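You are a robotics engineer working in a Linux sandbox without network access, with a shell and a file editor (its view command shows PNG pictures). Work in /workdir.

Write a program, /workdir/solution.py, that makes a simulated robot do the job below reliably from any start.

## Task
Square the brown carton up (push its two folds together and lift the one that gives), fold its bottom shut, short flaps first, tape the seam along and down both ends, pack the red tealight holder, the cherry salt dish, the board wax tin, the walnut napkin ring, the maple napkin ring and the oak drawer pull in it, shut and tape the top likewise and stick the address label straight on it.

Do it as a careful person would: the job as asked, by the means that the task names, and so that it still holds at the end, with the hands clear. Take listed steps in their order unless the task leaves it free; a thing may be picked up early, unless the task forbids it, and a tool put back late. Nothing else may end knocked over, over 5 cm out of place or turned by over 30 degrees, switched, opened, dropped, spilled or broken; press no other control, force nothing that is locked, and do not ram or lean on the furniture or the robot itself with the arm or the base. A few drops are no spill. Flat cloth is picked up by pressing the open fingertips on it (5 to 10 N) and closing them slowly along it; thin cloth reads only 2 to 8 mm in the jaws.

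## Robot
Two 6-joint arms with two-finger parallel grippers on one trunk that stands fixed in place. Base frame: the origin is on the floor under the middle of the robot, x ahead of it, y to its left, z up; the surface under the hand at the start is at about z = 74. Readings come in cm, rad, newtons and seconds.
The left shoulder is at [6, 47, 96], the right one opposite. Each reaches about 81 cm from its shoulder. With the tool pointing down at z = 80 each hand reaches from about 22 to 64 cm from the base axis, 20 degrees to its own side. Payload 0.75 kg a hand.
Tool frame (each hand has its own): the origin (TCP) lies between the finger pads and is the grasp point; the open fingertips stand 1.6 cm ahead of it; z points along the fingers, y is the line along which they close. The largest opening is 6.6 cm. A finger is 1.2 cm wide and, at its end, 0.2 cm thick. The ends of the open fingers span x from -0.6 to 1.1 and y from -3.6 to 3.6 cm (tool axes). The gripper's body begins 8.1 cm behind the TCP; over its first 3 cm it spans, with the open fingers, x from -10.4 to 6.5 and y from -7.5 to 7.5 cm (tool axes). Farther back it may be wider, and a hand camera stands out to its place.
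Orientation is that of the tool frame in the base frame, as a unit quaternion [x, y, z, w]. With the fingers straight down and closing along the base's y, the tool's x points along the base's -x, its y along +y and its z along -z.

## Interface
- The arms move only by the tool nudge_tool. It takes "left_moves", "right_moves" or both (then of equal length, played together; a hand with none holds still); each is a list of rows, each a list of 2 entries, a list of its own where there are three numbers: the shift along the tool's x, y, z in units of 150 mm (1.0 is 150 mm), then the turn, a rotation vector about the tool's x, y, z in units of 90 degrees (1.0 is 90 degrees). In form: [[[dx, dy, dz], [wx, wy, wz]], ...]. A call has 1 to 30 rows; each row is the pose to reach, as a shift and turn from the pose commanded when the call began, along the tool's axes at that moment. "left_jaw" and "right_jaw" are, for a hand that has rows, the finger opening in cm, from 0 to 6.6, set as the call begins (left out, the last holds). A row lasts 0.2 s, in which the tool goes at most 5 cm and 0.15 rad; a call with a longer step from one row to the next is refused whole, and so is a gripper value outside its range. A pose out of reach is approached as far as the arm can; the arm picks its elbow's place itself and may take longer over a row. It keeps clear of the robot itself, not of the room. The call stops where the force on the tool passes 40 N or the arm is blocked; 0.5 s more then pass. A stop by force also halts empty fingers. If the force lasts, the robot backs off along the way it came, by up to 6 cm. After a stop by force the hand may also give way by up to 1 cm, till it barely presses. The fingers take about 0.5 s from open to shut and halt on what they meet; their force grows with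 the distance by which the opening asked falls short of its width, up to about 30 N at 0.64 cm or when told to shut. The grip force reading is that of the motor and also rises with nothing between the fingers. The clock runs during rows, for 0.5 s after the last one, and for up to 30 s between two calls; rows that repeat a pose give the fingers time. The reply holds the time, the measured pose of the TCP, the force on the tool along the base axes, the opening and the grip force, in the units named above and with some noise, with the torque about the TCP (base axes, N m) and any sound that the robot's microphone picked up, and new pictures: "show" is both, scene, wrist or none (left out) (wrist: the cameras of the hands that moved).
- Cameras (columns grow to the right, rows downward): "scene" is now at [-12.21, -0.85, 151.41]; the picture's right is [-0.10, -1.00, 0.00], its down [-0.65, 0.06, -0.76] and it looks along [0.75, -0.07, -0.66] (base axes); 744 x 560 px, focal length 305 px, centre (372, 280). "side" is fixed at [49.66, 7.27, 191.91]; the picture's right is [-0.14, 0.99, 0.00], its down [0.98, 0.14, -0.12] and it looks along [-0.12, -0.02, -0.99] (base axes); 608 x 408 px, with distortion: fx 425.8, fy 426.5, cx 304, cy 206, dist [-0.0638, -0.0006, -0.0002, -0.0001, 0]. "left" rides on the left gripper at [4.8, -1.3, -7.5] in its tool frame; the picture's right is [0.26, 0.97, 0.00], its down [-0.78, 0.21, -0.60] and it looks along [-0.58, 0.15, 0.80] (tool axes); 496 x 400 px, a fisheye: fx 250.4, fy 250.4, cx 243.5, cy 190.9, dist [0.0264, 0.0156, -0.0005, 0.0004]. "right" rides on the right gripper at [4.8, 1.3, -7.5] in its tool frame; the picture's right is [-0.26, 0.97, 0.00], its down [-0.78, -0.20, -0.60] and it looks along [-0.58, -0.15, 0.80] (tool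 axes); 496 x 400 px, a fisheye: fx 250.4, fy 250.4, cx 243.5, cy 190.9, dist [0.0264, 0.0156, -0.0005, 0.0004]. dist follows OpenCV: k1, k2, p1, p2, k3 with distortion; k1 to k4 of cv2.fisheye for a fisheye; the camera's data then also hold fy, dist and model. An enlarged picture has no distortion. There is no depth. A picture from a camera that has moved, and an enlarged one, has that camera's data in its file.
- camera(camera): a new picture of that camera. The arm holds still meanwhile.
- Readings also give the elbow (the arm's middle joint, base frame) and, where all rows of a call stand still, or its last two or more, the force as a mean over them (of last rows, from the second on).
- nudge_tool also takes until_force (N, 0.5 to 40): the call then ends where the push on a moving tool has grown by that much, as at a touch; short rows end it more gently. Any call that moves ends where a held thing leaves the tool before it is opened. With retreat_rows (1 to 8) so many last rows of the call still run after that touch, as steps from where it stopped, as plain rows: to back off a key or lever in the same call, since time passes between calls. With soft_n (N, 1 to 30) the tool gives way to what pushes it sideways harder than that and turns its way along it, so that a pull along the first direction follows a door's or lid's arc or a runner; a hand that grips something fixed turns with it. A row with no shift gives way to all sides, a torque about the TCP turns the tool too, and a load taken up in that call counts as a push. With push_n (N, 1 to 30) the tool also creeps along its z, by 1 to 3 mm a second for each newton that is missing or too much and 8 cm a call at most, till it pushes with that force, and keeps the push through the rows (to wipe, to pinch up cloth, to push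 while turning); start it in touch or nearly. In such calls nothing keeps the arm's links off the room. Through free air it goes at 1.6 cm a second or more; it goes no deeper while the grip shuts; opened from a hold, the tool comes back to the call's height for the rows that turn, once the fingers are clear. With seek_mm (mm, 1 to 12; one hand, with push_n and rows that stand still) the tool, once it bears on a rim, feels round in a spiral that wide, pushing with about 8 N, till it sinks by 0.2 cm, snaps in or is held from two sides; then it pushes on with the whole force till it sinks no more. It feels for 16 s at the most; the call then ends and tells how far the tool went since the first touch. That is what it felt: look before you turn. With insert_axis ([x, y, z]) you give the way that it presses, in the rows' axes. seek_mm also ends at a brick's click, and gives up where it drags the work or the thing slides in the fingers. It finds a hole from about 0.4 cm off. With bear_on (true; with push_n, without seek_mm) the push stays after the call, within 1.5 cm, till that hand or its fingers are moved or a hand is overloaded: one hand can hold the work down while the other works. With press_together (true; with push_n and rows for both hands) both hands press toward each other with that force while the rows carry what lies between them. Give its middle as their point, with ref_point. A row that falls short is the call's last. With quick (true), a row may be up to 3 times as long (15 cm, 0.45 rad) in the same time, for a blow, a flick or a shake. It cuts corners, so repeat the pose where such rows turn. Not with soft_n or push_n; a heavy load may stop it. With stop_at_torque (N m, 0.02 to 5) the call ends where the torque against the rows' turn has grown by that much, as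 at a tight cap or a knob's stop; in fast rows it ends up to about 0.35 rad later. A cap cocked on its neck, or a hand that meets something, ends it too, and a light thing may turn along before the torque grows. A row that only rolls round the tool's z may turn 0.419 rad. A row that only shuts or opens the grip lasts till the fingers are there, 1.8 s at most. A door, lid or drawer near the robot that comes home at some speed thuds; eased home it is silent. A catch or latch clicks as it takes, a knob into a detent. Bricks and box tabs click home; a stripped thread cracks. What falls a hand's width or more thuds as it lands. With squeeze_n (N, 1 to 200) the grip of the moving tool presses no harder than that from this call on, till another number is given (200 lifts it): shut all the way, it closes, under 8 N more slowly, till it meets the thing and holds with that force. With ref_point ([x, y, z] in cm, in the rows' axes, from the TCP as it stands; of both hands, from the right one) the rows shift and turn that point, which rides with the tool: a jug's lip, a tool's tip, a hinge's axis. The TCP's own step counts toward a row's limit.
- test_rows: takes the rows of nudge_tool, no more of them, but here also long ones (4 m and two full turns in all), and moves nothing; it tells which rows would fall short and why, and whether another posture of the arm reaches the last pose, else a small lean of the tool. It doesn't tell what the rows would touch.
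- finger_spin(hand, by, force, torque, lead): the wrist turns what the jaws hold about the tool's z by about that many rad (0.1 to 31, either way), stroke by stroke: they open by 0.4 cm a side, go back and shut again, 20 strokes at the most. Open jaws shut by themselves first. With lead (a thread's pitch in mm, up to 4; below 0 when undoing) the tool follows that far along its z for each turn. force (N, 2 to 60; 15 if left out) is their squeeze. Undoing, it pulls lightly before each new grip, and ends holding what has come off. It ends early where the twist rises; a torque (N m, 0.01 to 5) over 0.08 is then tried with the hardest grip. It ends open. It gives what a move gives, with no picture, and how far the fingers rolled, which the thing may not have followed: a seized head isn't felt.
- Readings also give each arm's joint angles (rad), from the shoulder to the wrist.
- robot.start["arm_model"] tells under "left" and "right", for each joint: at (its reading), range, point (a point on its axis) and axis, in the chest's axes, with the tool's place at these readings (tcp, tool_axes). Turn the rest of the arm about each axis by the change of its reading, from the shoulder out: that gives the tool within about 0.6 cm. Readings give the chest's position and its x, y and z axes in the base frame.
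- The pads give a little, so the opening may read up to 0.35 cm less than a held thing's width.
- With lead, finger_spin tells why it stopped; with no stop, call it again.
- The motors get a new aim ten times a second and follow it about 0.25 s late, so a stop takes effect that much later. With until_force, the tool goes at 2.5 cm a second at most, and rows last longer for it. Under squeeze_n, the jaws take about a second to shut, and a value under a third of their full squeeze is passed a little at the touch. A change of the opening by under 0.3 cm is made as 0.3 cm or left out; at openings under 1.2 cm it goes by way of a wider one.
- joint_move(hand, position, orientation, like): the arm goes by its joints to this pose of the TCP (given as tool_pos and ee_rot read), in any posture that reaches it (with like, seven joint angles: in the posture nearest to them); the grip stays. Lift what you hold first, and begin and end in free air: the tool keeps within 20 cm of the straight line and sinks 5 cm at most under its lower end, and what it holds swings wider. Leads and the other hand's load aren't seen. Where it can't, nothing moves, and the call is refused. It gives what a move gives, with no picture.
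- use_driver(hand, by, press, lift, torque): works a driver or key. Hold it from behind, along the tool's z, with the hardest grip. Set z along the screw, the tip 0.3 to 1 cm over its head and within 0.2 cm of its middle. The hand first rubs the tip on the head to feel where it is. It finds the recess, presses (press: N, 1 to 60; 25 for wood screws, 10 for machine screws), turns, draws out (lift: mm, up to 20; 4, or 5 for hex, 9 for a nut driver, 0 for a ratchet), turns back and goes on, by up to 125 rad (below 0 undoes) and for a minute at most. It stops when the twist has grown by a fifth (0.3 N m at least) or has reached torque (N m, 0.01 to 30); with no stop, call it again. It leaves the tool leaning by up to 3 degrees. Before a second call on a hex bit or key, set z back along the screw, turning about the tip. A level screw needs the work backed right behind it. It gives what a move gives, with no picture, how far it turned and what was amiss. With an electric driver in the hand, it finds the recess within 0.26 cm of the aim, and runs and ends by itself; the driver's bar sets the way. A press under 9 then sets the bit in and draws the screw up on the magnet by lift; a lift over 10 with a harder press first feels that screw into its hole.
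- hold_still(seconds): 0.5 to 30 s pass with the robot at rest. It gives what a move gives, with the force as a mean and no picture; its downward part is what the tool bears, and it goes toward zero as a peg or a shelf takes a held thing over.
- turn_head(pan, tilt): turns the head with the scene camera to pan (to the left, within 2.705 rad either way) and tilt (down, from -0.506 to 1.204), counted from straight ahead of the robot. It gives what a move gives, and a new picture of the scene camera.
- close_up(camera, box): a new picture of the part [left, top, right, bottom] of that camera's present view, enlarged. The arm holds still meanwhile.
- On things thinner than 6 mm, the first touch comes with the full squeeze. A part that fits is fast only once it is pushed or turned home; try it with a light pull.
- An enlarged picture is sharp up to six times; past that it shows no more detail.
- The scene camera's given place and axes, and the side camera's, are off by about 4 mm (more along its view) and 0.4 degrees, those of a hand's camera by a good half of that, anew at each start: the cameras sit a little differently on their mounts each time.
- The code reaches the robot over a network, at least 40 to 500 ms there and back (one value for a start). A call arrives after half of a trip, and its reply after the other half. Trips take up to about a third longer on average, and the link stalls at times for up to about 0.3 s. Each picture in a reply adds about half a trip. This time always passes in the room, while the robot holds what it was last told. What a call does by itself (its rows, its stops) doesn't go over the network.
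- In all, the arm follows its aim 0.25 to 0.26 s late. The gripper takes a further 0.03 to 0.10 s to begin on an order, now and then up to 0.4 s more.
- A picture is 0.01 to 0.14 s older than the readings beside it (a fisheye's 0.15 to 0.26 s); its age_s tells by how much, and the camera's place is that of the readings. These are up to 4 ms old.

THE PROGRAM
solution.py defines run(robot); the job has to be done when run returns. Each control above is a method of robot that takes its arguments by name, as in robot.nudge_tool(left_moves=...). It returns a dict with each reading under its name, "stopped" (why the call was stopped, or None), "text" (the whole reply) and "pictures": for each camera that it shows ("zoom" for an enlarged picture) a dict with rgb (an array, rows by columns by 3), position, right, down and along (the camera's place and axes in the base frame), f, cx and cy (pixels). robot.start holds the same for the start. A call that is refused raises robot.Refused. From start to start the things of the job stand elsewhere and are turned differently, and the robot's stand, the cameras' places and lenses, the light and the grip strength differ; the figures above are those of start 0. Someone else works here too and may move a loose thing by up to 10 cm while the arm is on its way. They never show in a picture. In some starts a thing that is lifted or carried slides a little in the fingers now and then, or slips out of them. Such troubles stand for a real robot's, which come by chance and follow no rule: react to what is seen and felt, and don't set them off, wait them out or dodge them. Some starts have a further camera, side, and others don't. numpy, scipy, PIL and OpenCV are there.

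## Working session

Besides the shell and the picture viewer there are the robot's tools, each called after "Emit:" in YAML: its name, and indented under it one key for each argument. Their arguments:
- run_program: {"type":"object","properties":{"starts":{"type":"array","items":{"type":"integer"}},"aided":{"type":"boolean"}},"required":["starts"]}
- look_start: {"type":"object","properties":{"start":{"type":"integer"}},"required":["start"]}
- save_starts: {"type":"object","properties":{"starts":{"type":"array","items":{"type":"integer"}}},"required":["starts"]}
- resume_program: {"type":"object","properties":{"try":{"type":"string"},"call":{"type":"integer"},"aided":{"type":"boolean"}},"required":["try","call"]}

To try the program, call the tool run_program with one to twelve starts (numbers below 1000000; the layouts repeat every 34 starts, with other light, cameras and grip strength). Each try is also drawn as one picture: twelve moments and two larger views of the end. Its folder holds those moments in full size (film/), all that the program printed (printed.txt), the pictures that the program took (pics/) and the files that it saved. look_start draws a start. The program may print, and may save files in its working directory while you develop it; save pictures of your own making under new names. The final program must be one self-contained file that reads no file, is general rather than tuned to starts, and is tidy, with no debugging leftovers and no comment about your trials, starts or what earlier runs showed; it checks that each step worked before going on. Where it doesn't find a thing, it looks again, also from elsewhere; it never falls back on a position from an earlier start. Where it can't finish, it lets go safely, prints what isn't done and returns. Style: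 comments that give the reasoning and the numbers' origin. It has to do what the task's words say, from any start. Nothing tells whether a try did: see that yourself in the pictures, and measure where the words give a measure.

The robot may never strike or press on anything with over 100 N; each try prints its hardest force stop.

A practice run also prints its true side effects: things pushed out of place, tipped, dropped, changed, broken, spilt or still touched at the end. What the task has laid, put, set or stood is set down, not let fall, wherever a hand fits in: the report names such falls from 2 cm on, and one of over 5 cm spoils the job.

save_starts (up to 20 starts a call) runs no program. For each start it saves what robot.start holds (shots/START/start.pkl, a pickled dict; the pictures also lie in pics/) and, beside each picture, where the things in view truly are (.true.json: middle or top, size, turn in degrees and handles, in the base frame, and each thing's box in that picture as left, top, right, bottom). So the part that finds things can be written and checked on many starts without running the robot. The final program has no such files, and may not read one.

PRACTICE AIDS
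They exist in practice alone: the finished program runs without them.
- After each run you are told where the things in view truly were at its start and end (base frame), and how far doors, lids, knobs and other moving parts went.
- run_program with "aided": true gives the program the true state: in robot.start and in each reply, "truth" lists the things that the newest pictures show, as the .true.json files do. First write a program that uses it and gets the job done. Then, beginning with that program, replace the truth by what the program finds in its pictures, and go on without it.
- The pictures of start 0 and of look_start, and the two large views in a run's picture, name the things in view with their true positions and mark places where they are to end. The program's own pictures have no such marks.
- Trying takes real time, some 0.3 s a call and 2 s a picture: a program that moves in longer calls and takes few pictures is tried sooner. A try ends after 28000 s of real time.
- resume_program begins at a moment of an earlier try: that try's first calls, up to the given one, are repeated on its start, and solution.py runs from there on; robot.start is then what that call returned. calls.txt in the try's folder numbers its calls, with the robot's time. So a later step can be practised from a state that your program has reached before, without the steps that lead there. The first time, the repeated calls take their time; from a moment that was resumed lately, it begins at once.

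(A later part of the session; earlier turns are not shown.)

```bash
cd /workdir/dev/p; cat g_fold.py h_gun.py
```

```text
# ---------------------------------------------------------------------------------------------
# Folding the flaps at the carton's upper end
# ---------------------------------------------------------------------------------------------

def on_flap(angle, radius, force=0):
    """A fingertip on the outer face of a flap: (inward, up) from the crease, and the flap's push."""
    along = vec(np.sin(rad(angle)), np.cos(rad(angle)))
    out = vec(-along[1], along[0])
    return radius * along + CARD * out, force * out


def in_air(inward, up):
    return vec(inward, up), vec(0, 0)


class Folding(Step):
    """Opposite flaps are always pushed at once, since the carton is too light to stay put."""

    def at_short_flaps(self, spot, push, leans):
        """Left hand at the near flap, right hand at the far one, each leaning outward.

        They also lean to their own sides, from tips on the other side of the seam, so that their
        bodies pass between the long flaps.
        """
        carton, poses = self.carton, []
        for side, lean in zip((-1, 1), leans):
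            out, aside = side * carton.e, side * carton.n
            point = (carton.top + (LENGTH / 2 + CARD / 2 - spot[0]) * out + 2.5 * aside
                     + (spot[1] - 0.6) * Z)
            poses.append(tip_at(point, frame_zx(leaning((-aside, 15), (out, lean)), -aside),
                                push[1] * Z - push[0] * out))
        return poses

    def at_long_flaps(self, spot, push, lean):
        """Each hand at the long flap on its side, leaning outward, with its block outside."""
        carton, poses = self.carton, []
        for out, block_side in ((carton.n, carton.n), (-carton.n, 0.6 * carton.e - carton.n)):
            point = carton.top + (WIDTH / 2 + CARD / 2 - spot[0]) * out + (spot[1] - 0.2) * Z
            poses.append(tip_at(point, frame_zx(leaning((out, lean)), -block_side),
                                push[1] * Z - push[0] * out))
        return poses

    def aside(self, poses, by, up):
        return [(pose[0] + side * by * self.carton.n + up * Z, pose[1]) for pose, side in zip(poses, (1, -1))]

    def spread_long_flaps(self):
        """Bends the long flaps out and down, which makes room for the hand that packs."""
        self.reach(self.at_long_flaps(*in_air(-2, 16), 15), left_jaw=0, right_jaw=0)
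        self.hands([self.at_long_flaps(*in_air(2.5, up), 12) for up in (10.5, 6.3)], step=2)
        self.hands([self.at_long_flaps(*in_air(*spot), 10)
                    for spot in ((-2, 6.3), (-5, 4.5), (-6.5, 2), (-6.5, 0.3))], step=1)
        self.body.wait(3)
        self.hands([self.at_long_flaps(*in_air(*spot), 12) for spot in ((-5, 4), (-3, 9), (-6, 15))], step=2)
        self.bench.retire()
        self.bench.carton = self.carton.changed([4, 6], -45)
        self.bench.see_carton(shape=[4, 5, 6, 7], arm=self.left)
        if self.carton.flaps[LONG].max() > -30:
            raise Trouble('a long flap has sprung back')

    def fold_short_flaps(self):
        """A crease springs back by up to 60 degrees, so the flaps go well into the carton."""
        start = in_air(-2.8 + min(0, 6.3 * np.sin(rad(self.carton.flaps[SHORT].min()))), 6.3)
        poses = self.at_short_flaps(*start, (15, -8))
        self.reach(self.aside(poses, 16, 7), left_jaw=0, right_jaw=0)
        self.hands([self.aside(poses, 4, 2.5), poses], step=2.5)
        for angle, radius, force, leans in ((-3, 6.3, 0, (15, -8)), (10, 6.3, 8, (15, -3)),
                                            (35, 6.3, 7, (16, 5)), (65, 6.2, 7, (18, 12)),
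                                            (90, 5.6, 7, (18, 14)), (115, 5, 6, (10, 9)),
                                            (138, 4.6, 6, (3, 3)), (149, 4.4, 7, (0, 0))):
            self.hands([self.at_short_flaps(*on_flap(angle, radius, force), leans)], step=1)
            log_flaps(self, f'short {angle}')
        self.body.wait(12)
        self.hands([self.at_short_flaps(*in_air(*spot), leans) for spot, leans in (
            ((3.5, -1), (5, 3)), ((3, 5), (10, 3)), ((3, 9.5), (15, -8)))], step=1.5)
        self.hands([self.aside([arm.aim for arm in self.body.arms], by, up) for by, up in ((5, 2.5), (13, 6))])
        log_flaps(self, 'short free')

    def short_flaps_down(self):
        self.bench.carton = self.carton.changed([5, 7], 88)
        edges = self.bench.see_carton()
        for flap in SHORT:
            down, up = (max(self.carton.flap_fit(edges, flap, angle) for angle in angles)
                        for angles in (range(76, 125, 4), range(-20, 60, 4)))
            log(f'  flap {flap} down {down:.2f} up {up:.2f}')
            if up > down + 0.1:
                self.bench.carton = self.carton.changed(4 + flap, 0)
        return self.carton.flaps[SHORT].min() > 0

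    def fold_long_flaps(self):
        first = min(self.carton.flaps[LONG].min(), 0)
        outside = on_flap(first, 6.5)[0] + vec(-3.2, 0)
        self.reach(self.at_long_flaps(*in_air(outside[0] - 1, 16), 32))
        self.hands([self.at_long_flaps(*in_air(*outside), 32)], step=2.5)

        def push(*stages, **options):
            self.hands([self.at_long_flaps(*on_flap(angle, 6.4, force), 32) for angle, force in stages],
                       step=1, **options)
            log_flaps(self, f'long {stages[-1]}')

        push((first, 0), (first + 12, 4), (max(first + 30, 0), 7))
        # At 25 degrees they meet the edges of short flaps that aren't quite level, and have to
        # wedge them down. The hands stay 1 cm farther apart than aimed, or 3 if that hasn't worked.
        for force in (8, 13, 18, 23):
            push((35, force), hold=2)
            if (self.body.lag(self.left) - self.body.lag(self.right)) @ self.carton.n < 1.8:
                break
        else:
            push((first, 0))
            raise Trouble('the long flaps jam on the short ones')
        push((60, 8), (80, 8), (91, 10))
        self.body.wait(6)
        self.hands([self.at_long_flaps(*in_air(*spot), 30) for spot in ((4.5, 4), (2, 8), (-4, 13))], step=2)
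        self.bench.carton = self.carton.changed([4, 6], 52)

    def hold_shut(self):
        """The open left hand comes down astride the seam before the long flaps have sprung back far."""
        carton, body = self.carton, self.body
        R = frame_zy(-Z + 0.15 * carton.e, carton.n)
        spot = carton.top - 4 * carton.e
        self.bench.retire(self.right)
        self.fly(self.left, tip_at(spot + 9 * Z, R), left_jaw=6.6)
        log_flaps(self, 'above')
        self.press(self.left, [tip_at(spot + 4.5 * Z, R), tip_at(spot + 0.5 * Z, R, 6 * Z), tip_at(spot, R, 15 * Z)])
        if body.lag(self.left)[2] > 0.25:  # the tape would fix the flaps as they stand
            log_flaps(self, 'harder')
            self.press(self.left, tip_at(spot, R, 23 * Z))
        if body.lag(self.left)[2] > 0.7:
            raise Trouble("the long flaps can't be pressed flat")
        log_flaps(self, 'held'); log_hand(self, 'held', self.left)
        self.bench.carton = carton.changed([3, 4, 5, 6, 7], 90)
        self.bench.see_carton(hidden=0.11)  # by the hand, and the seam perhaps by tape

    def shut(self):
        self.bench.retire()
        self.bench.see_carton(shape=[4, 5, 6, 7], arm=self.left)
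        if self.carton.flaps[LONG].max() < 25:  # else an earlier attempt has got beyond this
            self.fold_short_flaps()
            if not self.short_flaps_down():
                raise Trouble('a short flap has stayed up')
        self.fold_long_flaps()
        self.hold_shut()


# ---------------------------------------------------------------------------------------------
# Handling the tape gun
# ---------------------------------------------------------------------------------------------

def gun_axes(pitch, e):
    """The gun's own x, y and z when it stands over a line along e, its head down by the pitch."""
    x = e * np.cos(rad(pitch)) - Z * np.sin(rad(pitch))
    y = e * np.sin(rad(pitch)) + Z * np.cos(rad(pitch))
    return np.column_stack([x, y, np.cross(x, y)])


def tipped_gun(share, yaw):
    """Its axes on the way from lying on its plate (0) to standing at a pitch of 65 (1)."""
    lying = about_z(rad(yaw))
    return spin(share * spin_of(gun_axes(65, lying[:, 0]) @ lying.T)) @ lying


def by_size(*ranges):
    """All changes of x, y and yaw in these ranges, the smallest first; 5 degrees count as 1 cm."""
    return np.array(sorted(itertools.product(*ranges), key=lambda c: np.hypot(c[0], c[1]) + abs(c[2]) / 5))


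class GunHandling(Step):
    """Slides the lying gun about with the right hand, and gets it back if it has fallen."""

    # In the gun's frame: the grip close behind the head, where the weight twists it least, a grip
    # at the handle's end, and the middle of the gun's 0.42 kg.
    GRIP, END, MIDDLE = vec(-9.1, -2.6, 2.3), vec(-15.5, -2.6, 3.1), vec(-1.9, -1, 2.4)
    WEIGHT = -0.42 * 9.81 * Z
    HULL = np.concatenate(HEAD)

    def __init__(self, bench):
        super().__init__(bench)
        self.gun = bench.gun
        self.home = None     # where it lay when the hand first took it
        self.fell_at = None  # where it has left the fingers, until it is found on its plate again

    def room(self, points):
        """The least distance from points (last but one axis) to the carton and the other things."""
        return np.minimum(self.bench.room(points, without=[self.gun]),
                          self.carton.distance(points).min(axis=-1))

    def wrist_yaw(self, point, yaw, most):
        """A yaw of the hand at a point, counted the way the wrist turns from the arm's heading."""
        outward = azimuth(point - self.right.shoulder)
        return outward + np.clip(wrap(yaw - outward), -most, most)

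    def hand_at(self, point, yaw, held=DOWN):
        return point, about_z(rad(self.wrist_yaw(point, yaw, 165))) @ held

    def at_handle(self, place, held=DOWN):
        return self.hand_at(placed(self.GRIP, *place), place[2], held)

    def holds_gun(self):
        return 1.5 < self.body.opening(self.right) < 3.2  # the handle is 2.2 cm wide, the roller 2.4

    def take(self, pose, squeeze=200):
        body, right = self.body, self.right
        self.fly(right, raised(pose, 14), right_jaw=5)
        body.go(right, [raised(pose, 8), raised(pose, 4.5), pose], step=1.5)
        body.jaws(right, 0, rows=6, squeeze_n=squeeze)
        log_hand(self, 'gun gripped', right)
        if not self.holds_gun():
            self.let_gun_go()
            raise Trouble('the fingers missed the tape gun')

    def grip_gun(self, held=DOWN):
        seen = None
        while seen is None or np.abs(self.gun.place - seen)[:2].max() > 1.5:
            seen = self.gun.place
            self.fly(self.right, raised(self.at_handle(seen, held), 14), right_jaw=5)
            self.bench.spot(self.gun)
        self.take(self.at_handle(self.gun.place, held))
        if self.home is None:
            self.home = self.gun.place.copy()

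    def let_gun_go(self):
        self.right.load, self.right.push_at = [], TIP
        self.body.jaws(self.right, 5, squeeze_n=200)
        self.rise(14, self.right)

    def drag(self, way):
        """Moves the gun over the table, which rubs with about 2 N, and lets it go."""
        try:
            rubbed = [(p, R, 2 * unit(last[0] - p)) for last, (p, R) in zip(way, way[1:])]
            self.body.go(self.right, rubbed + way[-1:], step=1, twist=0.06)
        finally:
            self.let_gun_go()

    def route(self, goal):
        """Places by which the gun slides to a goal: straight on, or in a bow round what is in the way."""
        gun = self.gun
        start, goal = (vec(x, y, self.wrist_yaw(placed(self.GRIP, x, y, yaw), yaw, 180))
                       for x, y, yaw in (gun.place, goal))
        shares = np.linspace(0, 1, 16)[:, None]
        waves = np.sin(np.pi * shares * (1, 2))
        outline = np.concatenate([self.HULL[::2], gun.solid, gun.spots, swept([(self.GRIP, DOWN)], 2.2)[::2]])
        steps = vec(4, 4, 20, 2, 2, 10)

        def places(bow):
            return start + shares * (goal - start) + waves @ bow.reshape(2, 3)

        def merit(bow):
            room = self.room(np.array([gun.at(outline, place) for place in places(bow)]))
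            on_table = places(bow)[:, 0] - self.bench.front - 6
            return np.minimum(np.minimum(room, on_table), 1.5).sum() - 0.5 * np.abs(bow / steps).sum()

        across = left_of(goal - start) / max(np.linalg.norm(level(goal - start)), 1)
        bows = [climb(merit, np.r_[by * across, NONE], steps, 3) for by in (0, -12, 12)]
        return places(max(bows, key=lambda pair: pair[1])[0])

    def slide_gun(self, goal, slack=0.5):
        """Slides the gun to a place, unless it lies within slack cm of it. Tells whether it did."""
        if np.abs(self.gun.points(goal) - self.gun.points()).max() < slack:
            return False
        self.grip_gun()
        self.drag([self.at_handle(place) for place in self.route(goal)])
        self.gun.place = goal.copy()
        log_hand(self, f'gun slid {goal.round(1)} {Dev.seen["red tape gun"]["centre"]}', self.right)
        return True

    def slide_home(self):
        if self.home is None:
            return
        if self.fell_at is not None:
            self.recover()
        for _ in range(3):
            self.bench.spot(self.gun)
            if not self.slide_gun(self.home, 2):
                return
            self.bench.retire(self.right)
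        raise Trouble("the tape gun isn't back at its place")

    # ----- after a fall -----

    def find_fallen(self):
        """It rests on its plate, on its roll, or on edge on two of handle, roller and roll."""
        def guesses(edges, near, reach):
            for axes in (np.eye(3), turn(X, 180), *(gun_axes(pitch, X) for pitch in (-7, 130, 201))):
                gun = FallenGun(axes)
                gun.place, merit = gun.find(edges, near, reach)
                log('  fallen', gun.place.round(1), round(merit, 2)) if merit > 0.15 else None
                yield merit, gun

        def likeliest(found):
            return max(found, key=lambda pair: pair[0])

        merit, gun = likeliest(guesses(self.bench.edges(block((25, -68, TABLE), (80, 25, TABLE))), vec(52, -22), (28, 46)))
        near = gun.place[:2] if merit > 0.12 else self.fell_at[:2]
        looks = self.bench.looks(vec(*near, TABLE) + block((-8, -8, 0), (8, 8, 8)), 8.0, self.right)
        for edges, reach in looks:
            merit, gun = likeliest([(merit, gun), *guesses(edges, near, (reach, reach))])
            if merit > 0.22:
                break
        if merit < 0.1:  # between the two, it is probably half hidden by the carton
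            raise Trouble("the fallen tape gun can't be seen")
        return gun

    def topple(self, gun):
        """Pushes over a gun that stands on edge: onto its plate, if there is room on that side."""
        x, _, z = gun.solid.T

        def at_roll(side, by):  # so far beside the middle of the roll's upper half
            return poke(self.right, gun.at(gun.lift + vec(0, side * by - 2.9, 3.8)))

        def room(side):
            lying = gun.at(np.column_stack([x, side * (z + 2.9) - 2.9, 0 * z + 3]))
            return min(self.room(np.r_[lying, swept([at_roll(side, -5.5)], 0)]), 0) + 2 * side

        side = max((1, -1), key=room)
        self.fly(self.right, raised(at_roll(side, -7), 14), right_jaw=0)
        self.body.go(self.right, [at_roll(side, -5.5), at_roll(side, 3.5)], step=1)
        self.rise(12, self.right)

    def handle_grip(self, gun, place):
        """The hand's pose at the handle of a gun that lies flat, or None if it can't get there."""
        if gun.axes[2, 2] > 0:
            pose = self.at_handle(place)
        else:
            pose = self.hand_at(gun.at(gun.lying(self.END), place), place[2] + 180)
        leant = self.right.within_reach(pose)
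        # So low down, the shoulder is at its stop from about 64 cm on.
        if (np.linalg.norm(level(pose[0] - self.right.shoulder)) < 63.5 and self.right.ease(leant) > 0 and
                self.room(swept([leant], 5)) > 0.3):
            return pose
        return None

    def tow(self, gun):
        """Pulls a gun by its roller to where the hand can get at its handle."""
        # The blade and the plate lie behind the roller, on a line 37 degrees off the gun's axis.
        ahead = azimuth(gun.axes @ heading(-37))

        def hand(place, flip):
            pose = self.hand_at(gun.at(gun.lying(ROLLER), place), place[2] + ahead + flip)
            return self.right.within_reach(pose)

        def room(place, flip):  # of the gun and of the hand
            return vec(self.room(gun.points(place)[::2]), self.room(swept([hand(place, flip)], 5)))

        for change in by_size(range(-28, 13, 4), range(-28, 29, 4), range(-90, 91, 15)):
            places = gun.place + np.linspace(0, 1, 7)[:, None] * change
            if all(self.handle_grip(gun, places[-1] + (more, 0, 0)) for more in (0, 2)):
                for flip in (0, 180):
                    way, tight = [hand(place, flip) for place in places], np.minimum(room(gun.place, flip), 1) - 0.5
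                    if (tight[1] > -2 and self.right.ease(*way) > 0 and
                            all(np.all(room(place, flip) > tight) for place in places)):
                        log('  tow', change, flip, tight.round(1))
                        self.take(way[0])
                        self.drag(way)
                        return
        raise Trouble('the fallen tape gun is out of reach')

    def turn_gun_over(self, gun):
        """Held lightly by its handle's end, it swings head down; then it is laid on its other side."""
        body, right = self.body, self.right
        outline = np.concatenate([HANDLE, self.HULL, self.HULL + 6 * X, swept([(self.END, DOWN)], 5)])
        place, _ = climb(lambda at: min(self.room(placed(outline, *at)), 3) - np.abs(at - self.home).sum() / 20,
                         self.home, (2, 2, 6), 2)
        end, upright = self.hand_at(placed(self.END, *place), place[2])

        def lowered(angle, tilt, spare=0):  # the head is 26 cm from the grip, and is dragged a little
            point = end + 30 * (1 - np.cos(rad(angle))) * heading(place[2]) + (26 * np.sin(rad(angle)) + spare) * Z
            return point, turn(heading(place[2] + 90), -tilt) @ upright

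        p, R = self.handle_grip(gun, gun.place)
        self.take((p, R), squeeze=12)
        right.load = [(self.WEIGHT, NONE)]
        body.go(right, [(p + ahead * heading(gun.place[2]) + up * Z, R)
                        for ahead, up in ((2, 12), (8, 22), (14, 33))], step=2)
        log_hand(self, f'hangs {Dev.seen["red tape gun"]}', right)
        body.go(right, body.arc(right, lowered(68, 0, 9)), step=2, twist=0.1, hold=2)
        body.jaws(right, 0, squeeze_n=200)  # now the pads hold it at some 25 degrees from plumb
        body.go(right, lowered(68, 40, 4), step=1.5, twist=0.07)
        log_hand(self, f'tilted {place.round()} {Dev.seen["red tape gun"]}', right)
        body.go(right, [lowered(angle, 0.6 * angle) for angle in (68, 55, 40, 20, 0)], step=1.5, twist=0.07)
        self.let_gun_go()

    def recover(self):
        """Gets the fallen gun to lie on its plate with its handle in reach."""
        for _ in range(7):
            self.bench.retire(self.right)
            gun = self.find_fallen()
            self.gun.place = gun.place
            if abs(gun.axes[2, 2]) < 0.5:
                self.topple(gun)
            elif not self.handle_grip(gun, gun.place):
                self.tow(gun)
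            elif gun.axes[2, 2] < 0:
                self.turn_gun_over(gun)
            else:
                self.fell_at = None
                return
        raise Trouble("the fallen tape gun won't lie on its plate")
```

```bash
cd /workdir/dev/p; cat h_tape.py i_pack.py
```

```text
# ---------------------------------------------------------------------------------------------
# Taping
# ---------------------------------------------------------------------------------------------

class Taping(GunHandling):
    # Tool axes in the gun's frame. Slanted toward the head, the fingers let the wrist follow all pitches.
    HELD = frame_zy(leaning((-X, 30)), -Y)
    # For each N of their squeeze, the pads hold 1.4 N cm before the handle twists between them and
    # wedges them apart, and then 0.23 N cm more for each degree.
    HOLD, GIVE = 1.4, 0.23
    # The heavy gun is carried low, and tipped only so far that it would fall back on its plate.
    CARRIED = 0.7
    # What the scene camera sees of the standing gun: the roll, the roller and the tape between them.
    MARKS = np.concatenate([circle(5.3 * Z, 5.4, -140, 140, 24), circle(5.3 * Z, 3.75, count=24),
                            circle(0.5 * Z, 5.4, -130, -50, 8), circle(ROLLER + 2.5 * Z, 1.22, count=12),
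                            line((4.8, 2.5, 5.3), (9.5, -6.6, 5.3), 1)[3:],
                            line((11.6, -6.7, 0.5), (11.6, -6.7, 5.3), 1)])

    def __init__(self, bench):
        super().__init__(bench)
        self.held = self.HELD  # the tool's axes in the frame of an upright gun
        self.aside = 0.0  # by how much the roller is aimed left of the seam, to end up on it
        self.squeeze = None  # the force of the grip on the handle

    def holding(self, roller, axes, force=NONE):
        """The hand's pose for a place of the roller, the gun's axes and a push on the roller.

        Pushed, the gun turns between the pads about the fingers' length, so the hand turns back
        by as much; else the push would fall short, and the roller would bear on one end only.
        """
        R = axes @ self.held
        lever = R @ self.right.push_at
        weight, middle = self.right.load[0]
        torque = (np.cross(lever, force) + np.cross(R @ middle, weight)) @ axes[:, 2]
        torque /= np.clip(self.squeeze, 23, 30)  # the range in which HOLD and GIVE apply
        twist = (torque - np.clip(torque, -self.HOLD, self.HOLD)) / self.GIVE
        return roller - lever, turn(R[:, 2], -twist / (R[:, 2] @ axes[:, 2])) @ R, force

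    def over_table(self, roller, axes, clearance):
        """The hand's pose for a gun whose roller is over a point, and which clears the table."""
        height = TABLE + clearance - ((self.HULL - ROLLER) @ axes[2]).min()
        return level(roller) + height * Z + axes @ (self.GRIP - ROLLER), axes @ self.HELD

    def way_up(self, place):
        """Lifted flat, the gun would swing in the jaws; so its head stays down while it is tipped up."""
        return [self.at_handle(place, self.HELD)] + [
            self.over_table(placed(ROLLER, *place), tipped_gun(share, place[2]),
                            np.interp(share, [0, 0.2, 0.5, self.CARRIED], [0, 0.6, 0.8, 3]))
            for share in np.linspace(0.1, self.CARRIED, 7)]

    def beside_carton(self):
        """Where the gun leaves the table: near the shoulder, which lifts more from there."""
        carton = self.carton
        return self.over_table(carton.centre + 19 * carton.e - 17 * carton.n,
                               tipped_gun(self.CARRIED, carton.yaw + 20), 3)

    def near_seam(self, along, aside, up, pitch):
        carton = self.carton
        return self.holding(carton.top + along * carton.e + aside * carton.n + up * Z, gun_axes(pitch, carton.e))

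    def lifting_place(self):
        """The nearest place at which the hand clears the deck and the wrist can stand the gun up."""
        gun = self.gun

        def room(place):
            return self.room(gun.points(place)[::4])

        tight = min(room(gun.place) - 0.2, 1)
        for change in by_size(range(-12, 13), range(-8, 13, 2), range(-24, 25, 8)):
            way = self.way_up(gun.place + change)
            head = np.concatenate([p + (self.HULL - self.GRIP) @ self.HELD @ R.T for p, R in way[3:]])
            way = [raised(way[0], by) for by in (14, 10, 6, 3)] + way
            spare = change.any()  # for the error of the slide
            # With the standing gun over 62 cm from its axis, the shoulder stalls.
            if (np.linalg.norm(level(gun.at(ROLLER, gun.place + change) - self.right.shoulder)) < 62 - spare and
                    self.right.ease(*way) > 4 + 2 * spare and
                    self.room(np.r_[swept(way, 5), head]) > 0.4 + 0.4 * spare and
                    all(room(gun.place + change * share) > tight for share in (0.33, 0.67, 1))):
                log('  gun', gun.place.round(1), change)
                return gun.place + change
        raise Trouble('there is no room to stand the tape gun up')

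    def lift_gun(self):
        self.held, self.aside = self.HELD, 0.0
        self.squeeze = self.body.reading['right_grasp_force']
        self.right.load = [(self.WEIGHT, self.HELD.T @ (self.MIDDLE - self.GRIP))]
        self.right.push_at = self.HELD.T @ (ROLLER - self.GRIP)
        self.body.go(self.right, self.way_up(self.gun.place), step=1.5, twist=0.07)
        log_gun(self, 'stands')
        self.body.go(self.right, self.beside_carton(), step=2, twist=0.07)
        log_gun(self, 'beside')

    def lay_gun_down(self):
        """From wherever it is: off the carton, over to its place and down the way it came."""
        body, right, carton = self.body, self.right, self.carton
        way = self.way_up(self.gun.place)
        p, R = right.aim[:2]
        roller = p + R @ right.push_at
        if (roller - carton.top) @ carton.n > -12:
            rise = carton.top[2] + 6 - roller[2]
            # A stalled shoulder lifts again only once the hand has come nearer to it.
            body.go(right, [(p + up * Z - 4 * carton.n, R) for up in (min(rise, 1), rise)], step=1.5)
            body.go(right, [self.near_seam(4, -17, 5, 65), self.beside_carton()], step=2, twist=0.07)
            log_gun(self, 'beside')
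        else:
            way = way[:1 + np.argmin([np.linalg.norm(pose[0] - p) for pose in way])]
        body.go(right, way[::-1], step=1.5, twist=0.07)

    def return_gun(self):
        """Lays it down where it was lifted. If it has slipped out, it is fetched from where it fell."""
        right = self.right
        for _ in range(5):
            with suppress(Halted):
                if self.holds_gun():
                    self.lay_gun_down()
                    self.let_gun_go()
                    return
        print('The tape gun has left the fingers before it was laid down.')
        log('RETRY gun slipped', Dev.n)
        self.fell_at = right.aim[0] + right.aim[1] @ right.push_at
        self.bench.draw_back()
        with suppress(Trouble):  # it is tried again when the gun is needed
            self.slide_home()

    def measure_gun(self):
        """The gun's weight tilts it in the jaws, by up to 12 degrees or 4 cm at the roller."""
        p, R = self.body.pose(self.right)
        axes = R @ self.HELD.T

        def strokes(slip):  # a rotation vector in degrees, and a shift along the handle
            return p + slip[3] * axes[:, 0] + (self.MARKS - self.GRIP) @ (axes @ spin(rad(slip[:3]))).T

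        def merit(slip, blur=4):  # flat pads leave it little room to turn about its other axes
            return edges.agreement(strokes(slip), blur).mean() - (0.005, 0, 0.01, 0.02) @ slip ** 2

        edges = self.bench.edges(strokes(np.zeros(4)), 5)
        slip = max((vec(0, tilt, twist, 0) for tilt in range(-8, 17) for twist in (-2, 0, 2)), key=merit)
        for blur, share in ((4, 1), (1, 0.3)):
            slip, fit = climb(lambda trial: merit(trial, blur), slip, share * vec(1, 1, 1, 0.3), 3)
        log('  gun in hand', slip.round(1), f'{fit:.2f}')
        if fit < 0.45:  # it has slid farther than its weight takes it
            raise Trouble("the tape gun doesn't sit right in the fingers")
        tilt = rad(slip[1]) * Y
        self.right.push_at = self.HELD.T @ (spin(tilt) @ (ROLLER - self.GRIP) + slip[3] * X)
        # Set quite upright, it would swing back by two thirds of the tilt at the first push. Left
        # to lean by over 7 degrees, it would stand on the roller's rim and keel over farther.
        self.held = spin(rad(max(slip[1] / 3, slip[1] - 6)) * Y).T @ self.HELD

    def roll(self, *spots, step=0.7, twist=0.05):
        """Takes the roller through spots: along the seam, up from the top, pitch, push along, push up.

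        Tape sticks to the seam only within about 1.5 cm of it, so each call corrects the next.
        """
        carton = self.carton
        self.body.heard = []
        # Twisted by a wall's push, the gun yields to the right: by so many cm per N on the near
        # wall, where its weight adds to the twist, and by 0.7 of that on the far one.
        drift = np.interp(self.squeeze, (21, 25, 33), (0.32, 0.2, 0.09))
        self.body.go(self.right, [
            self.holding(carton.top + along * carton.e + up * Z +
                         (self.aside + drift * max(-push, 0.7 * push)) * carton.n,
                         gun_axes(pitch, carton.e), push * carton.e + push_up * Z)
            for along, up, pitch, push, push_up in spots], step=step, twist=twist)
        off = (self.body.pose(self.right)[0] - self.right.aim[0]) @ carton.n + self.aside
        p, R = self.body.pose(self.right)
        off += (R - self.right.aim[1]) @ self.right.push_at @ carton.n
        self.aside = np.clip(self.aside - 0.6 * off, -1.2, 1.2)
        log_gun(self, str(spots[-1]))
        if spots[-1][:2] in Dev.shots: log_side(self, str(spots[-1]))

    def hold_aside(self):
        """The left hand leaves the seam to the gun and presses near the long wall instead."""
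        carton, body = self.carton, self.body
        p, R, _ = self.left.aim
        body.go(self.left, [(p + 1.5 * Z, R), (p + 5 * Z - carton.e + 2 * carton.n, R),
                            (p + 6 * Z + 10 * carton.n, R)], step=2)
        R = frame_zx(leaning((carton.n, 38)), -carton.n)
        spot = carton.top + 6.5 * carton.n
        self.fly(self.left, tip_at(spot + 5 * Z + 2.5 * carton.n, R), left_jaw=0)
        self.press(self.left, [tip_at(spot + 1.5 * Z, R), tip_at(spot + 0.2 * Z, R, 18 * Z)])

    def lay_strip(self):
        """Up the far wall, along the seam and down the near wall, with the roller lifted at the edges."""
        body = self.body
        wall, top = LENGTH / 2 + CARD + 1.25, 1.35  # the roller's middle when it touches them
        far, near = 6, -6  # the walls' push on the roller; tape sticks from about 4.5 N on
        body.go(self.right, [self.near_seam(17, -16, 1, 70), self.near_seam(17, -4, 4, 87)], step=2.5, twist=0.06)
        self.measure_gun()
        self.roll((17, 3, 88, 0, 0), (wall + 1.5, -5, 94, 0, 0), step=2)
        self.roll((wall, -5, 105, 0, 0))
        self.roll((wall, -5, 105, far, 0))
        self.roll((wall, -3, 105, far, 0))
        self.roll((wall, -0.8, 105, far, 0))
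        self.roll((wall, -0.8, 102, 0, 0), (wall + 0.5, 0.8, 98, 0, 0), (wall - 0.5, 2.6, 95, 0, 0), (8.3, 2.6, 90, 0, 0))
        self.roll((8.3, top, 90, 0, 8))
        self.roll((6.5, top, 88, 0, 8))
        self.hold_aside()
        self.roll((1.5, top, 83, 0, 8))
        self.roll((-4, top, 77, 0, 8))
        self.roll((-9.8, top, 72, 0, 8))
        self.roll((-9.8, top, 72, 0, 0), (-10, 2.6, 70, 0, 0), (-14, 2.3, 55, 0, 0))
        # The tape bridges the corner only if the roller comes down within 2 cm of it.
        self.roll((-14, -1.45, 38, 0, 0), (-wall, -1.45, 38, 0, 0))
        self.roll((-wall, -1.45, 38, near, 0))
        self.roll((-wall, -5.4, 38, near, 0), step=0.4)
        # From a pitch of 47 on, the blade meets the wall and cuts the tape.
        self.roll((-wall, -5.2, 53, -3, 0))
        self.roll((-wall, -5.2, 53, 0, 0), (-wall - 2, -4, 55, 0, 0))
        self.roll((-16, 0, 65, 0, 0), (-16, 6, 72, 0, 0), step=2, twist=0.08)

    def across(self, view, points, first, last):
        """The tints on lines across the seam, from first to last cm left of some points."""
        offsets = np.linspace(first, last, 49)[:, None] * self.carton.n
        return sample(view.tints(), view.project(points[..., None, :] + offsets))

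    def seam_taped(self, view):
        """A bare seam shows as a line that is darker by about 0.7; the tape hides it."""
        alongs = np.linspace(-10.2, 10.2, 12)[:, None] + np.linspace(-0.3, 0.3, 5)
        light = self.across(view, self.carton.top + alongs[..., None] * self.carton.e, -1.2, 1.2)
        light = light[..., 2].mean(axis=1)
        log('  seam', (100 * (np.median(light, axis=1) - light.min(axis=1))).round().astype(int))
        return np.all(np.median(light, axis=1) - light.min(axis=1) < 0.2)

    def end_taped(self, view, way):
        """On the walls the tape is more orange than the card beside it, by 0.35 or more."""
        points = self.carton.top + (LENGTH / 2 + CARD) * way - np.arange(1, 5.1, 0.25)[:, None] * Z
        middle, *sides = (self.across(view, points, *band).mean(axis=1) @ vec(1, -1, 0)
                          for band in ((-1.5, 1.5), (3.3, 4.5), (-4.5, -3.3)))
        log('  end', (10 * (middle - np.max(sides, axis=0))).round().astype(int))
        return np.all(middle - np.max(sides, axis=0) > 0.15)

    def inspect(self):
        """Looks for the tape on the seam and on both ends; only a hand's camera sees the far one."""
        scene = self.bench.see_carton().view
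        carton = self.carton
        e, n = carton.e, carton.n
        end = (LENGTH / 2 + CARD) * e
        pose = carton.top + end + 5.6 * e - 3 * n + 3 * Z, frame_zx(0.4 * n - 0.9 * Z, e)
        beside = pose[0] - 10 * n + 4 * Z, pose[1]
        self.fly(self.right, beside, right_jaw=6.6)
        self.body.go(self.right, pose, hold=1)
        behind = self.bench.hand_view(self.right, carton.top + end - 3 * Z, 6)
        self.body.go(self.right, beside)
        self.bench.retire(self.right)
        log_view(self, 'far leg', behind); log_view(self, 'taped', scene)
        parts = {'the far end': self.end_taped(behind, e), 'the seam': self.seam_taped(scene),
                 'the near end': self.end_taped(scene, -e)}
        bare = [part for part, taped in parts.items() if not taped]
        if bare:
            raise Trouble('tape is missing on ' + ' and '.join(bare))

    def make_ready(self):
        if self.fell_at is not None:
            self.slide_home()
        self.bench.spot(self.gun)
        self.slide_gun(self.lifting_place())

    def run(self):
        """Tapes the flaps that the left hand holds shut."""
        self.grip_gun(self.HELD)
        try:
            self.lift_gun()
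            self.lay_strip()
        finally:
            self.return_gun()
        self.rise(3, self.left)
        self.bench.draw_back()
        self.inspect()


# ---------------------------------------------------------------------------------------------
# Packing
# ---------------------------------------------------------------------------------------------

class Packing(Step):
    # For each ware: its place along and across the carton, and how far the fingers point toward
    # the far end there. The short flaps have to swing down between the wares and the end walls,
    # so a ware stands either within 5.5 cm of the middle or against a wall; the tin is low enough.
    # The pull, which is the tallest, goes 0.4 cm farther than it can, to be sure that it touches.
    SLOTS = {'red tealight holder': (-1, 2.9, 12), 'cherry salt dish': (1.5, -2.9, 16),
             'board wax tin': (-7, 2.9, -20), 'walnut napkin ring': (8.56, 2.9, 27),
             'maple napkin ring': (8.56, -2.9, 27), 'oak drawer pull': (-9.3, -2.9, -27)}
    GRIP = 1.9  # height over a ware's foot at which the pads take it
    ROLL = 18   # the hand leans away from the nearer long wall, or its rail would meet that

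    def __init__(self, bench):
        super().__init__(bench)
        self.tried = []

    @staticmethod
    def gripping(point, e, along, lean, roll=0):
        """Fingers that close across e. At an end wall, the hand's block is on the other side."""
        R = turn(e, roll) @ turn(left_of(e), -lean) @ frame_zx(-Z, e if along > 3 else -e)
        return point - 0.7 * R[:, 2], R

    def grasp(self, ware, slot):
        """The hand's pose at a ware: with room for it on its way down and up, and little to turn.

        If it has to lean otherwise than at the slot, the ware will be set down tilted by that much.
        A ware on its side is meant to be: tipped by 36 degrees or more, it settles flat.
        """
        bench, (along, _, lean) = self.bench, slot
        x, _, z = ware.upper_part().mean(axis=0)
        point = ware.at((x, 0, max(self.GRIP, z - 1)))
        # Near the table the hand can lean by 32 degrees to its block and by 48 to its camera.
        if ware.on_side:
            leans = np.arange(-48, 33, 8) * (1 if along > 3 else -1)
            yaws, leans, ideal = (0, 180), leans[np.abs(leans - lean) >= 36], 90
        else:
            leans = np.sign(lean) * (abs(lean) + vec(0, -9, 9, 18))
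            yaws, leans, ideal = np.arange(0, 360, ware.period or 10), leans[np.abs(leans) <= 32], 0
        options = []
        for yaw, other in itertools.product(np.add(yaws, ware.place[2]), leans):
            pose = self.gripping(point, heading(yaw), along, other)
            way = [pose] + [self.left.within_reach(raised(pose, by)) for by in (4, 8, 13, 18)]
            hand = swept(way, 6.6)
            room = min(bench.room(hand, [bench.board, ware]), self.carton.distance(hand).min(), 1.2)
            merit = 2 * room + min(self.left.ease(*way), 10) / 2 - 0.06 * abs(abs(other - lean) - ideal)
            options.append((merit - 0.003 * abs(wrap(yaw - self.carton.yaw)), pose))
        return max(options, key=lambda option: option[0])[1]

    def pick(self, ware, slot):
        """The pose in which the hand has got hold of the ware, or None."""
        body, left = self.body, self.left
        self.fly(left, raised(self.grasp(ware, slot), 15), left_jaw=6.6)
        seen = ware.place
        self.bench.spot_ware(ware)
        pose = self.grasp(ware, slot)
        if np.abs(ware.place - seen)[:2].max() > 1:
            return None
        self.fly(left, raised(pose, 15))
        body.go(left, [raised(pose, 8), raised(pose, 3.7)], step=2.5)
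        # A last look, by the hand's camera: someone may have moved the ware just now.
        edges = Edges(self.bench.hand_view(left, ware.points(), 3))
        fit = ware.traced(edges, ware.place, ((8, 0.4), (3, 0.2), (1, 0.1)))[1]
        log(f'  last look {ware.name} {fit:.2f}')
        if fit > 0.22:
            body.go(left, pose, step=1, until_force=20)
            body.jaws(left, 0, rows=6, squeeze_n=20)
            log_hand(self, ware.name, left)
            if self.holds(ware):
                return pose
            body.jaws(left, 6.6)
        body.go(left, raised(pose, 15), step=2)
        return None

    def holds(self, ware):
        """The pads give, so the opening reads up to 0.35 cm less than the ware's width."""
        return abs(self.body.opening(self.left) + 0.2 - np.ptp(ware.upper_part()[:, 1])) < 0.5

    def put(self, ware, slot, grasp):
        """Sets the ware down in the carton, and returns the hand's way out."""
        body, left, carton = self.body, self.left, self.carton
        along, across, lean = slot
        width, middle = body.opening(left), level(carton.centre) + TABLE * Z
        pose = self.gripping(middle + along * carton.e + across * carton.n, carton.e, along, lean,
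                             self.ROLL * np.sign(across))
        # The ware comes down on its lower rim, onto the short flaps or the long ones between them.
        rim = pose[0][2] + np.min((ware.points() - grasp[0]) @ grasp[1] @ pose[1][2])
        pose = raised(pose, TABLE + CARD * (2 if abs(along) > 1 else 1.5) + 0.15 - rim)
        short = pose[0] + (np.clip(along, -7.7, 7.6) - along) * carton.e, pose[1]  # off the end wall
        above = self.gripping(middle + 0.6 * along * carton.e + 0.5 * across * carton.n + 22 * Z,
                              carton.e, along, lean / 2, -8)
        self.fly(left, above)
        body.go(left, [raised(short, 9), raised(short, 2)], step=2)
        body.go(left, [raised(short, 0.5), raised(pose, 0.3), pose], step=0.7)
        log_hand(self, 'in', left)
        if not self.holds(ware):
            raise Halted(f'the {ware.name} is no longer in the fingers')
        body.jaws(left, min(6.6, width + 0.8))
        return [raised(pose, 2), raised(short, 4), raised(short, 9), above]

    def pack(self, ware):
        body, left, slot = self.body, self.left, self.SLOTS[ware.name]
        if ware not in self.bench.goods:  # an earlier attempt has got it in
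            return
        if ware in self.tried:
            self.bench.spot_fallen(ware)
        self.tried.append(ware)
        pose = next(filter(None, (self.pick(ware, slot) for _ in range(6))), None)
        if pose is None:
            raise Trouble(f"the {ware.name} couldn't be picked up")
        try:
            body.go(left, raised(pose, 18.5), step=3)
            way_out = self.put(ware, slot, pose)
        except Halted:
            self.put_back(ware, pose)
            raise
        self.bench.goods.remove(ware)
        body.go(left, way_out, step=2)
        log_goods(self)

    def put_back(self, ware, pose):
        """After a stop the ware goes back to where it stood, unless it has slipped out."""
        body, left = self.body, self.left
        p, R = left.aim[:2]
        if self.holds(ware):
            with suppress(Halted):
                body.go(left, (vec(*p[:2], pose[0][2] + 18.5), R), step=1.5)
                self.fly(left, raised(pose, 18.5))
                body.go(left, [raised(pose, 3), raised(pose, 0.3)], step=1.5)
            body.jaws(left, 6.6)
        elif np.all(np.abs(self.carton.axes[:2] @ (p - self.carton.centre)) < (LENGTH / 2, WIDTH / 2)):
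            self.bench.goods.remove(ware)  # it fell into the carton
        else:
            ware.place = vec(*p[:2], 0)
```

```bash
cd /workdir/dev/p; cat j_label.py k_job.py
```

```text
# ---------------------------------------------------------------------------------------------
# The label
# ---------------------------------------------------------------------------------------------

class Labelling(Step):
    NIP = vec(-3.6, 0, 7.5)  # 1.4 cm in from the end that overhangs the feeder's peel bar
    ASIDE = 4.1  # from the seam to the middle of a long flap, where the instruction card shows it

    def __init__(self, bench):
        super().__init__(bench)
        self.slant = None  # of the fingers to the label's length
        self.held = False  # paper is too thin to show in the opening

    @staticmethod
    def nipping(way, slant, tilt):
        """One finger over the other, for a label that points along a way and is tilted down."""
        ahead = turn(Z, slant) @ way
        return turn(left_of(way), tilt) @ frame_zx(ahead, -left_of(ahead))

    def peeling(self, slant, tilt):
        """Poses down to the label's free end (four), and back and up from it."""
        label = self.bench.label
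        way, spot = heading(label.place[2]), label.at(self.NIP)
        return [tip_at(spot - back * way + up * Z, self.nipping(way, slant, tilt)) for back, up in (
            (4, 14), (4, 7), (3.5, 0.5), (0, 0), (1, 0.5), (3, 1.5), (5.5, 4), (6.5, 9), (4, 17))]

    def take(self):
        body, right, label = self.body, self.right, self.bench.label
        self.bench.spot(label)
        # The slant keeps the wrist off the wall beside the feeder, and within reach at the carton.
        options = []
        for slant, tilt in itertools.product(range(-15, -51, -5), range(20, 41, 5)):
            way = self.peeling(slant, tilt)
            room = self.bench.room(swept(way, 2.6), without=[label])
            merit = min(right.ease(*way), 10) + 3 * min(room, 2) + 0.05 * (slant - 2 * abs(tilt - 30))
            options.append((merit, slant, tilt))
        _, self.slant, tilt = max(options)
        log('  label at', label.place.round(1), np.round(max(options), 1))
        way = self.peeling(self.slant, tilt)
        self.fly(right, way[0])
        body.go(right, way[1:3], step=2, right_jaw=2.6)
        log_shot(self, 'label near', None, label.points(), 3)
        body.go(right, way[3], step=1)
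        body.jaws(right, 0, rows=6, squeeze_n=200)
        self.held = True
        log_label(self, 'nipped')
        body.go(right, way[4:-2], step=0.7)
        body.go(right, way[-2:], step=2)
        log_label(self, 'peeled')
        self.bench.retire(right)  # on the way to the carton the hand rolls over, with the label hanging
        log_label(self, 'parked')

    def still_in_feeder(self):
        label = self.bench.label
        return label.find(self.bench.edges(label.points(), 3), label.place, (2, 2))[1] > 0.4

    def stick(self):
        """Lays the label on the right long flap, free end first, and presses it on bit by bit."""
        body, left, right, carton = self.body, self.left, self.right, self.carton
        way, middle = -carton.e, carton.top - self.ASIDE * carton.n + 0.1 * Z
        R, pressing = self.nipping(way, self.slant, 35), frame_zx(leaning((carton.n, 38)), -carton.n)

        def press(along):
            spot = middle + along * way
            body.go(left, [tip_at(spot + 2 * Z, pressing), tip_at(spot + Z, pressing),
                           tip_at(spot, pressing, 8 * Z)], step=1)

        def release():
            body.go(left, (left.aim[0] + 2 * Z, pressing), step=1)

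        beside = tip_at(middle - 1.5 * way + 19 * Z - 18 * carton.n, R)
        self.fly(right, beside)
        body.go(right, tip_at(middle - 1.5 * way + 11 * Z, R), step=3, twist=0.1)
        log_shot(self, 'label above', None, body.tip(right) + 4 * way, 7)
        log_label(self, 'above')
        body.go(right, [tip_at(middle + along * way + up * Z, R) for along, up in (
            (-1.5, 7), (-1.8, 5.5), (-2.6, 3.5), (-3.3, 1.8), (-3.5, 1.2))], step=1)
        log_label(self, 'laid')
        self.fly(left, tip_at(middle + 3 * way + 7 * Z + 2 * carton.n, pressing), left_jaw=0)
        press(3.5)
        release()
        press(1)
        body.jaws(right, 0.8, rows=5)
        self.held = False
        body.go(right, [tip_at(middle - 6 * way + 1.5 * Z, R), tip_at(middle - 7 * way + 6 * Z, R)], step=0.7)
        body.shift(right, 6 * Z - 8 * carton.n)
        self.bench.retire(right)
        for along in (-1.5, -4):
            release()
            press(along)
        release()
        body.shift(left, 12 * Z + 12 * carton.n)
        self.bench.retire(left)
        log_label(self, 'stuck')

    def inspect(self):
        """By how much the label on the carton is turned from the seam, or None if none is there."""
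        edges = self.bench.see_carton(arm=self.left)
        carton, label = self.carton, make_label()
        label.marks, label.spots = rectangle(-5, 5, -3.5, 3.5, 0), label.spots * vec(1, 1, 0)
        label.period, label.foot = 180, carton.top[2] - TABLE
        place, merit = label.find(edges, carton.top - self.ASIDE * carton.n, (5, 5))
        log('  label', place.round(1), f'{merit:.2f} off {wrap(place[2] - carton.yaw, 180):.1f}'); log_view(self, 'label stuck', edges.view)
        return wrap(place[2] - carton.yaw, 180) if merit > 0.4 else None

    def run(self):
        # An earlier attempt may have left the label in the fingers, or on the carton.
        if not self.held and (self.slant is None or self.inspect() is None):
            self.take()
        if self.held:
            if self.still_in_feeder():
                self.held = False
                raise Trouble("the label hasn't come off its backing")
            self.stick()
        askew = self.inspect()
        if askew is None:
            raise Trouble("the label isn't on the carton")
        if abs(askew) > 5:
            print(f'The label is {abs(askew):.0f} degrees askew.')


# ---------------------------------------------------------------------------------------------
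# The job
# ---------------------------------------------------------------------------------------------

ATTEMPTS = 4  # at each step; every one starts from a fresh look at the carton


class Job:
    PUT_BACK = 'putting the tape gun back'

    def __init__(self, bench):
        self.bench = bench
        turning, packing = Turning(bench), Packing(bench)
        self.folding, self.taping = Folding(bench), Taping(bench)
        self.steps = [
            ('finding the things', bench.prepare),
            ('squaring the carton up', Squaring(bench).run),
            ('standing it bottom up', turning.stand_on_top_flaps),
            ('shutting and taping its bottom', self.seal),
            ('turning it over', turning.turn_over),
            ('moving it within reach', turning.shunt),
            ('opening its top', self.folding.spread_long_flaps),
            *((f'packing the {ware.name}', partial(packing.pack, ware)) for ware in bench.goods),
            ('shutting and taping its top', self.seal),
            (self.PUT_BACK, self.taping.slide_home),
            ('sticking the label on', Labelling(bench).run)]

    def seal(self):
        self.taping.make_ready()
        self.folding.shut()
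        self.taping.run()

    def attempt(self, what, step):
        """Tells whether the step was done."""
        for attempt in range(ATTEMPTS):
            try:
                if attempt:
                    self.bench.regain()
                step()
                return True
            except Trouble as trouble:
                log_trouble(trouble)
                print(f'Trouble with {what}: {trouble}.')
        return False

    def tidy_up(self):
        for step in (self.bench.draw_back, self.taping.slide_home, self.bench.draw_back):
            with suppress(Trouble):
                step()

    def run(self):
        undone = []
        for index, (what, step) in enumerate(self.steps):
            if not self.attempt(what, step):
                self.tidy_up()
                undone.append(what)
                if what != self.PUT_BACK:  # all other steps build on one another
                    undone += [later for later, _ in self.steps[index + 1:]]
                    break
        print(f'Not done: {"; ".join(undone)}.' if undone else 'The carton is packed, taped and labelled.')


def run(robot):
    Job(Bench(Body(robot))).run()
```

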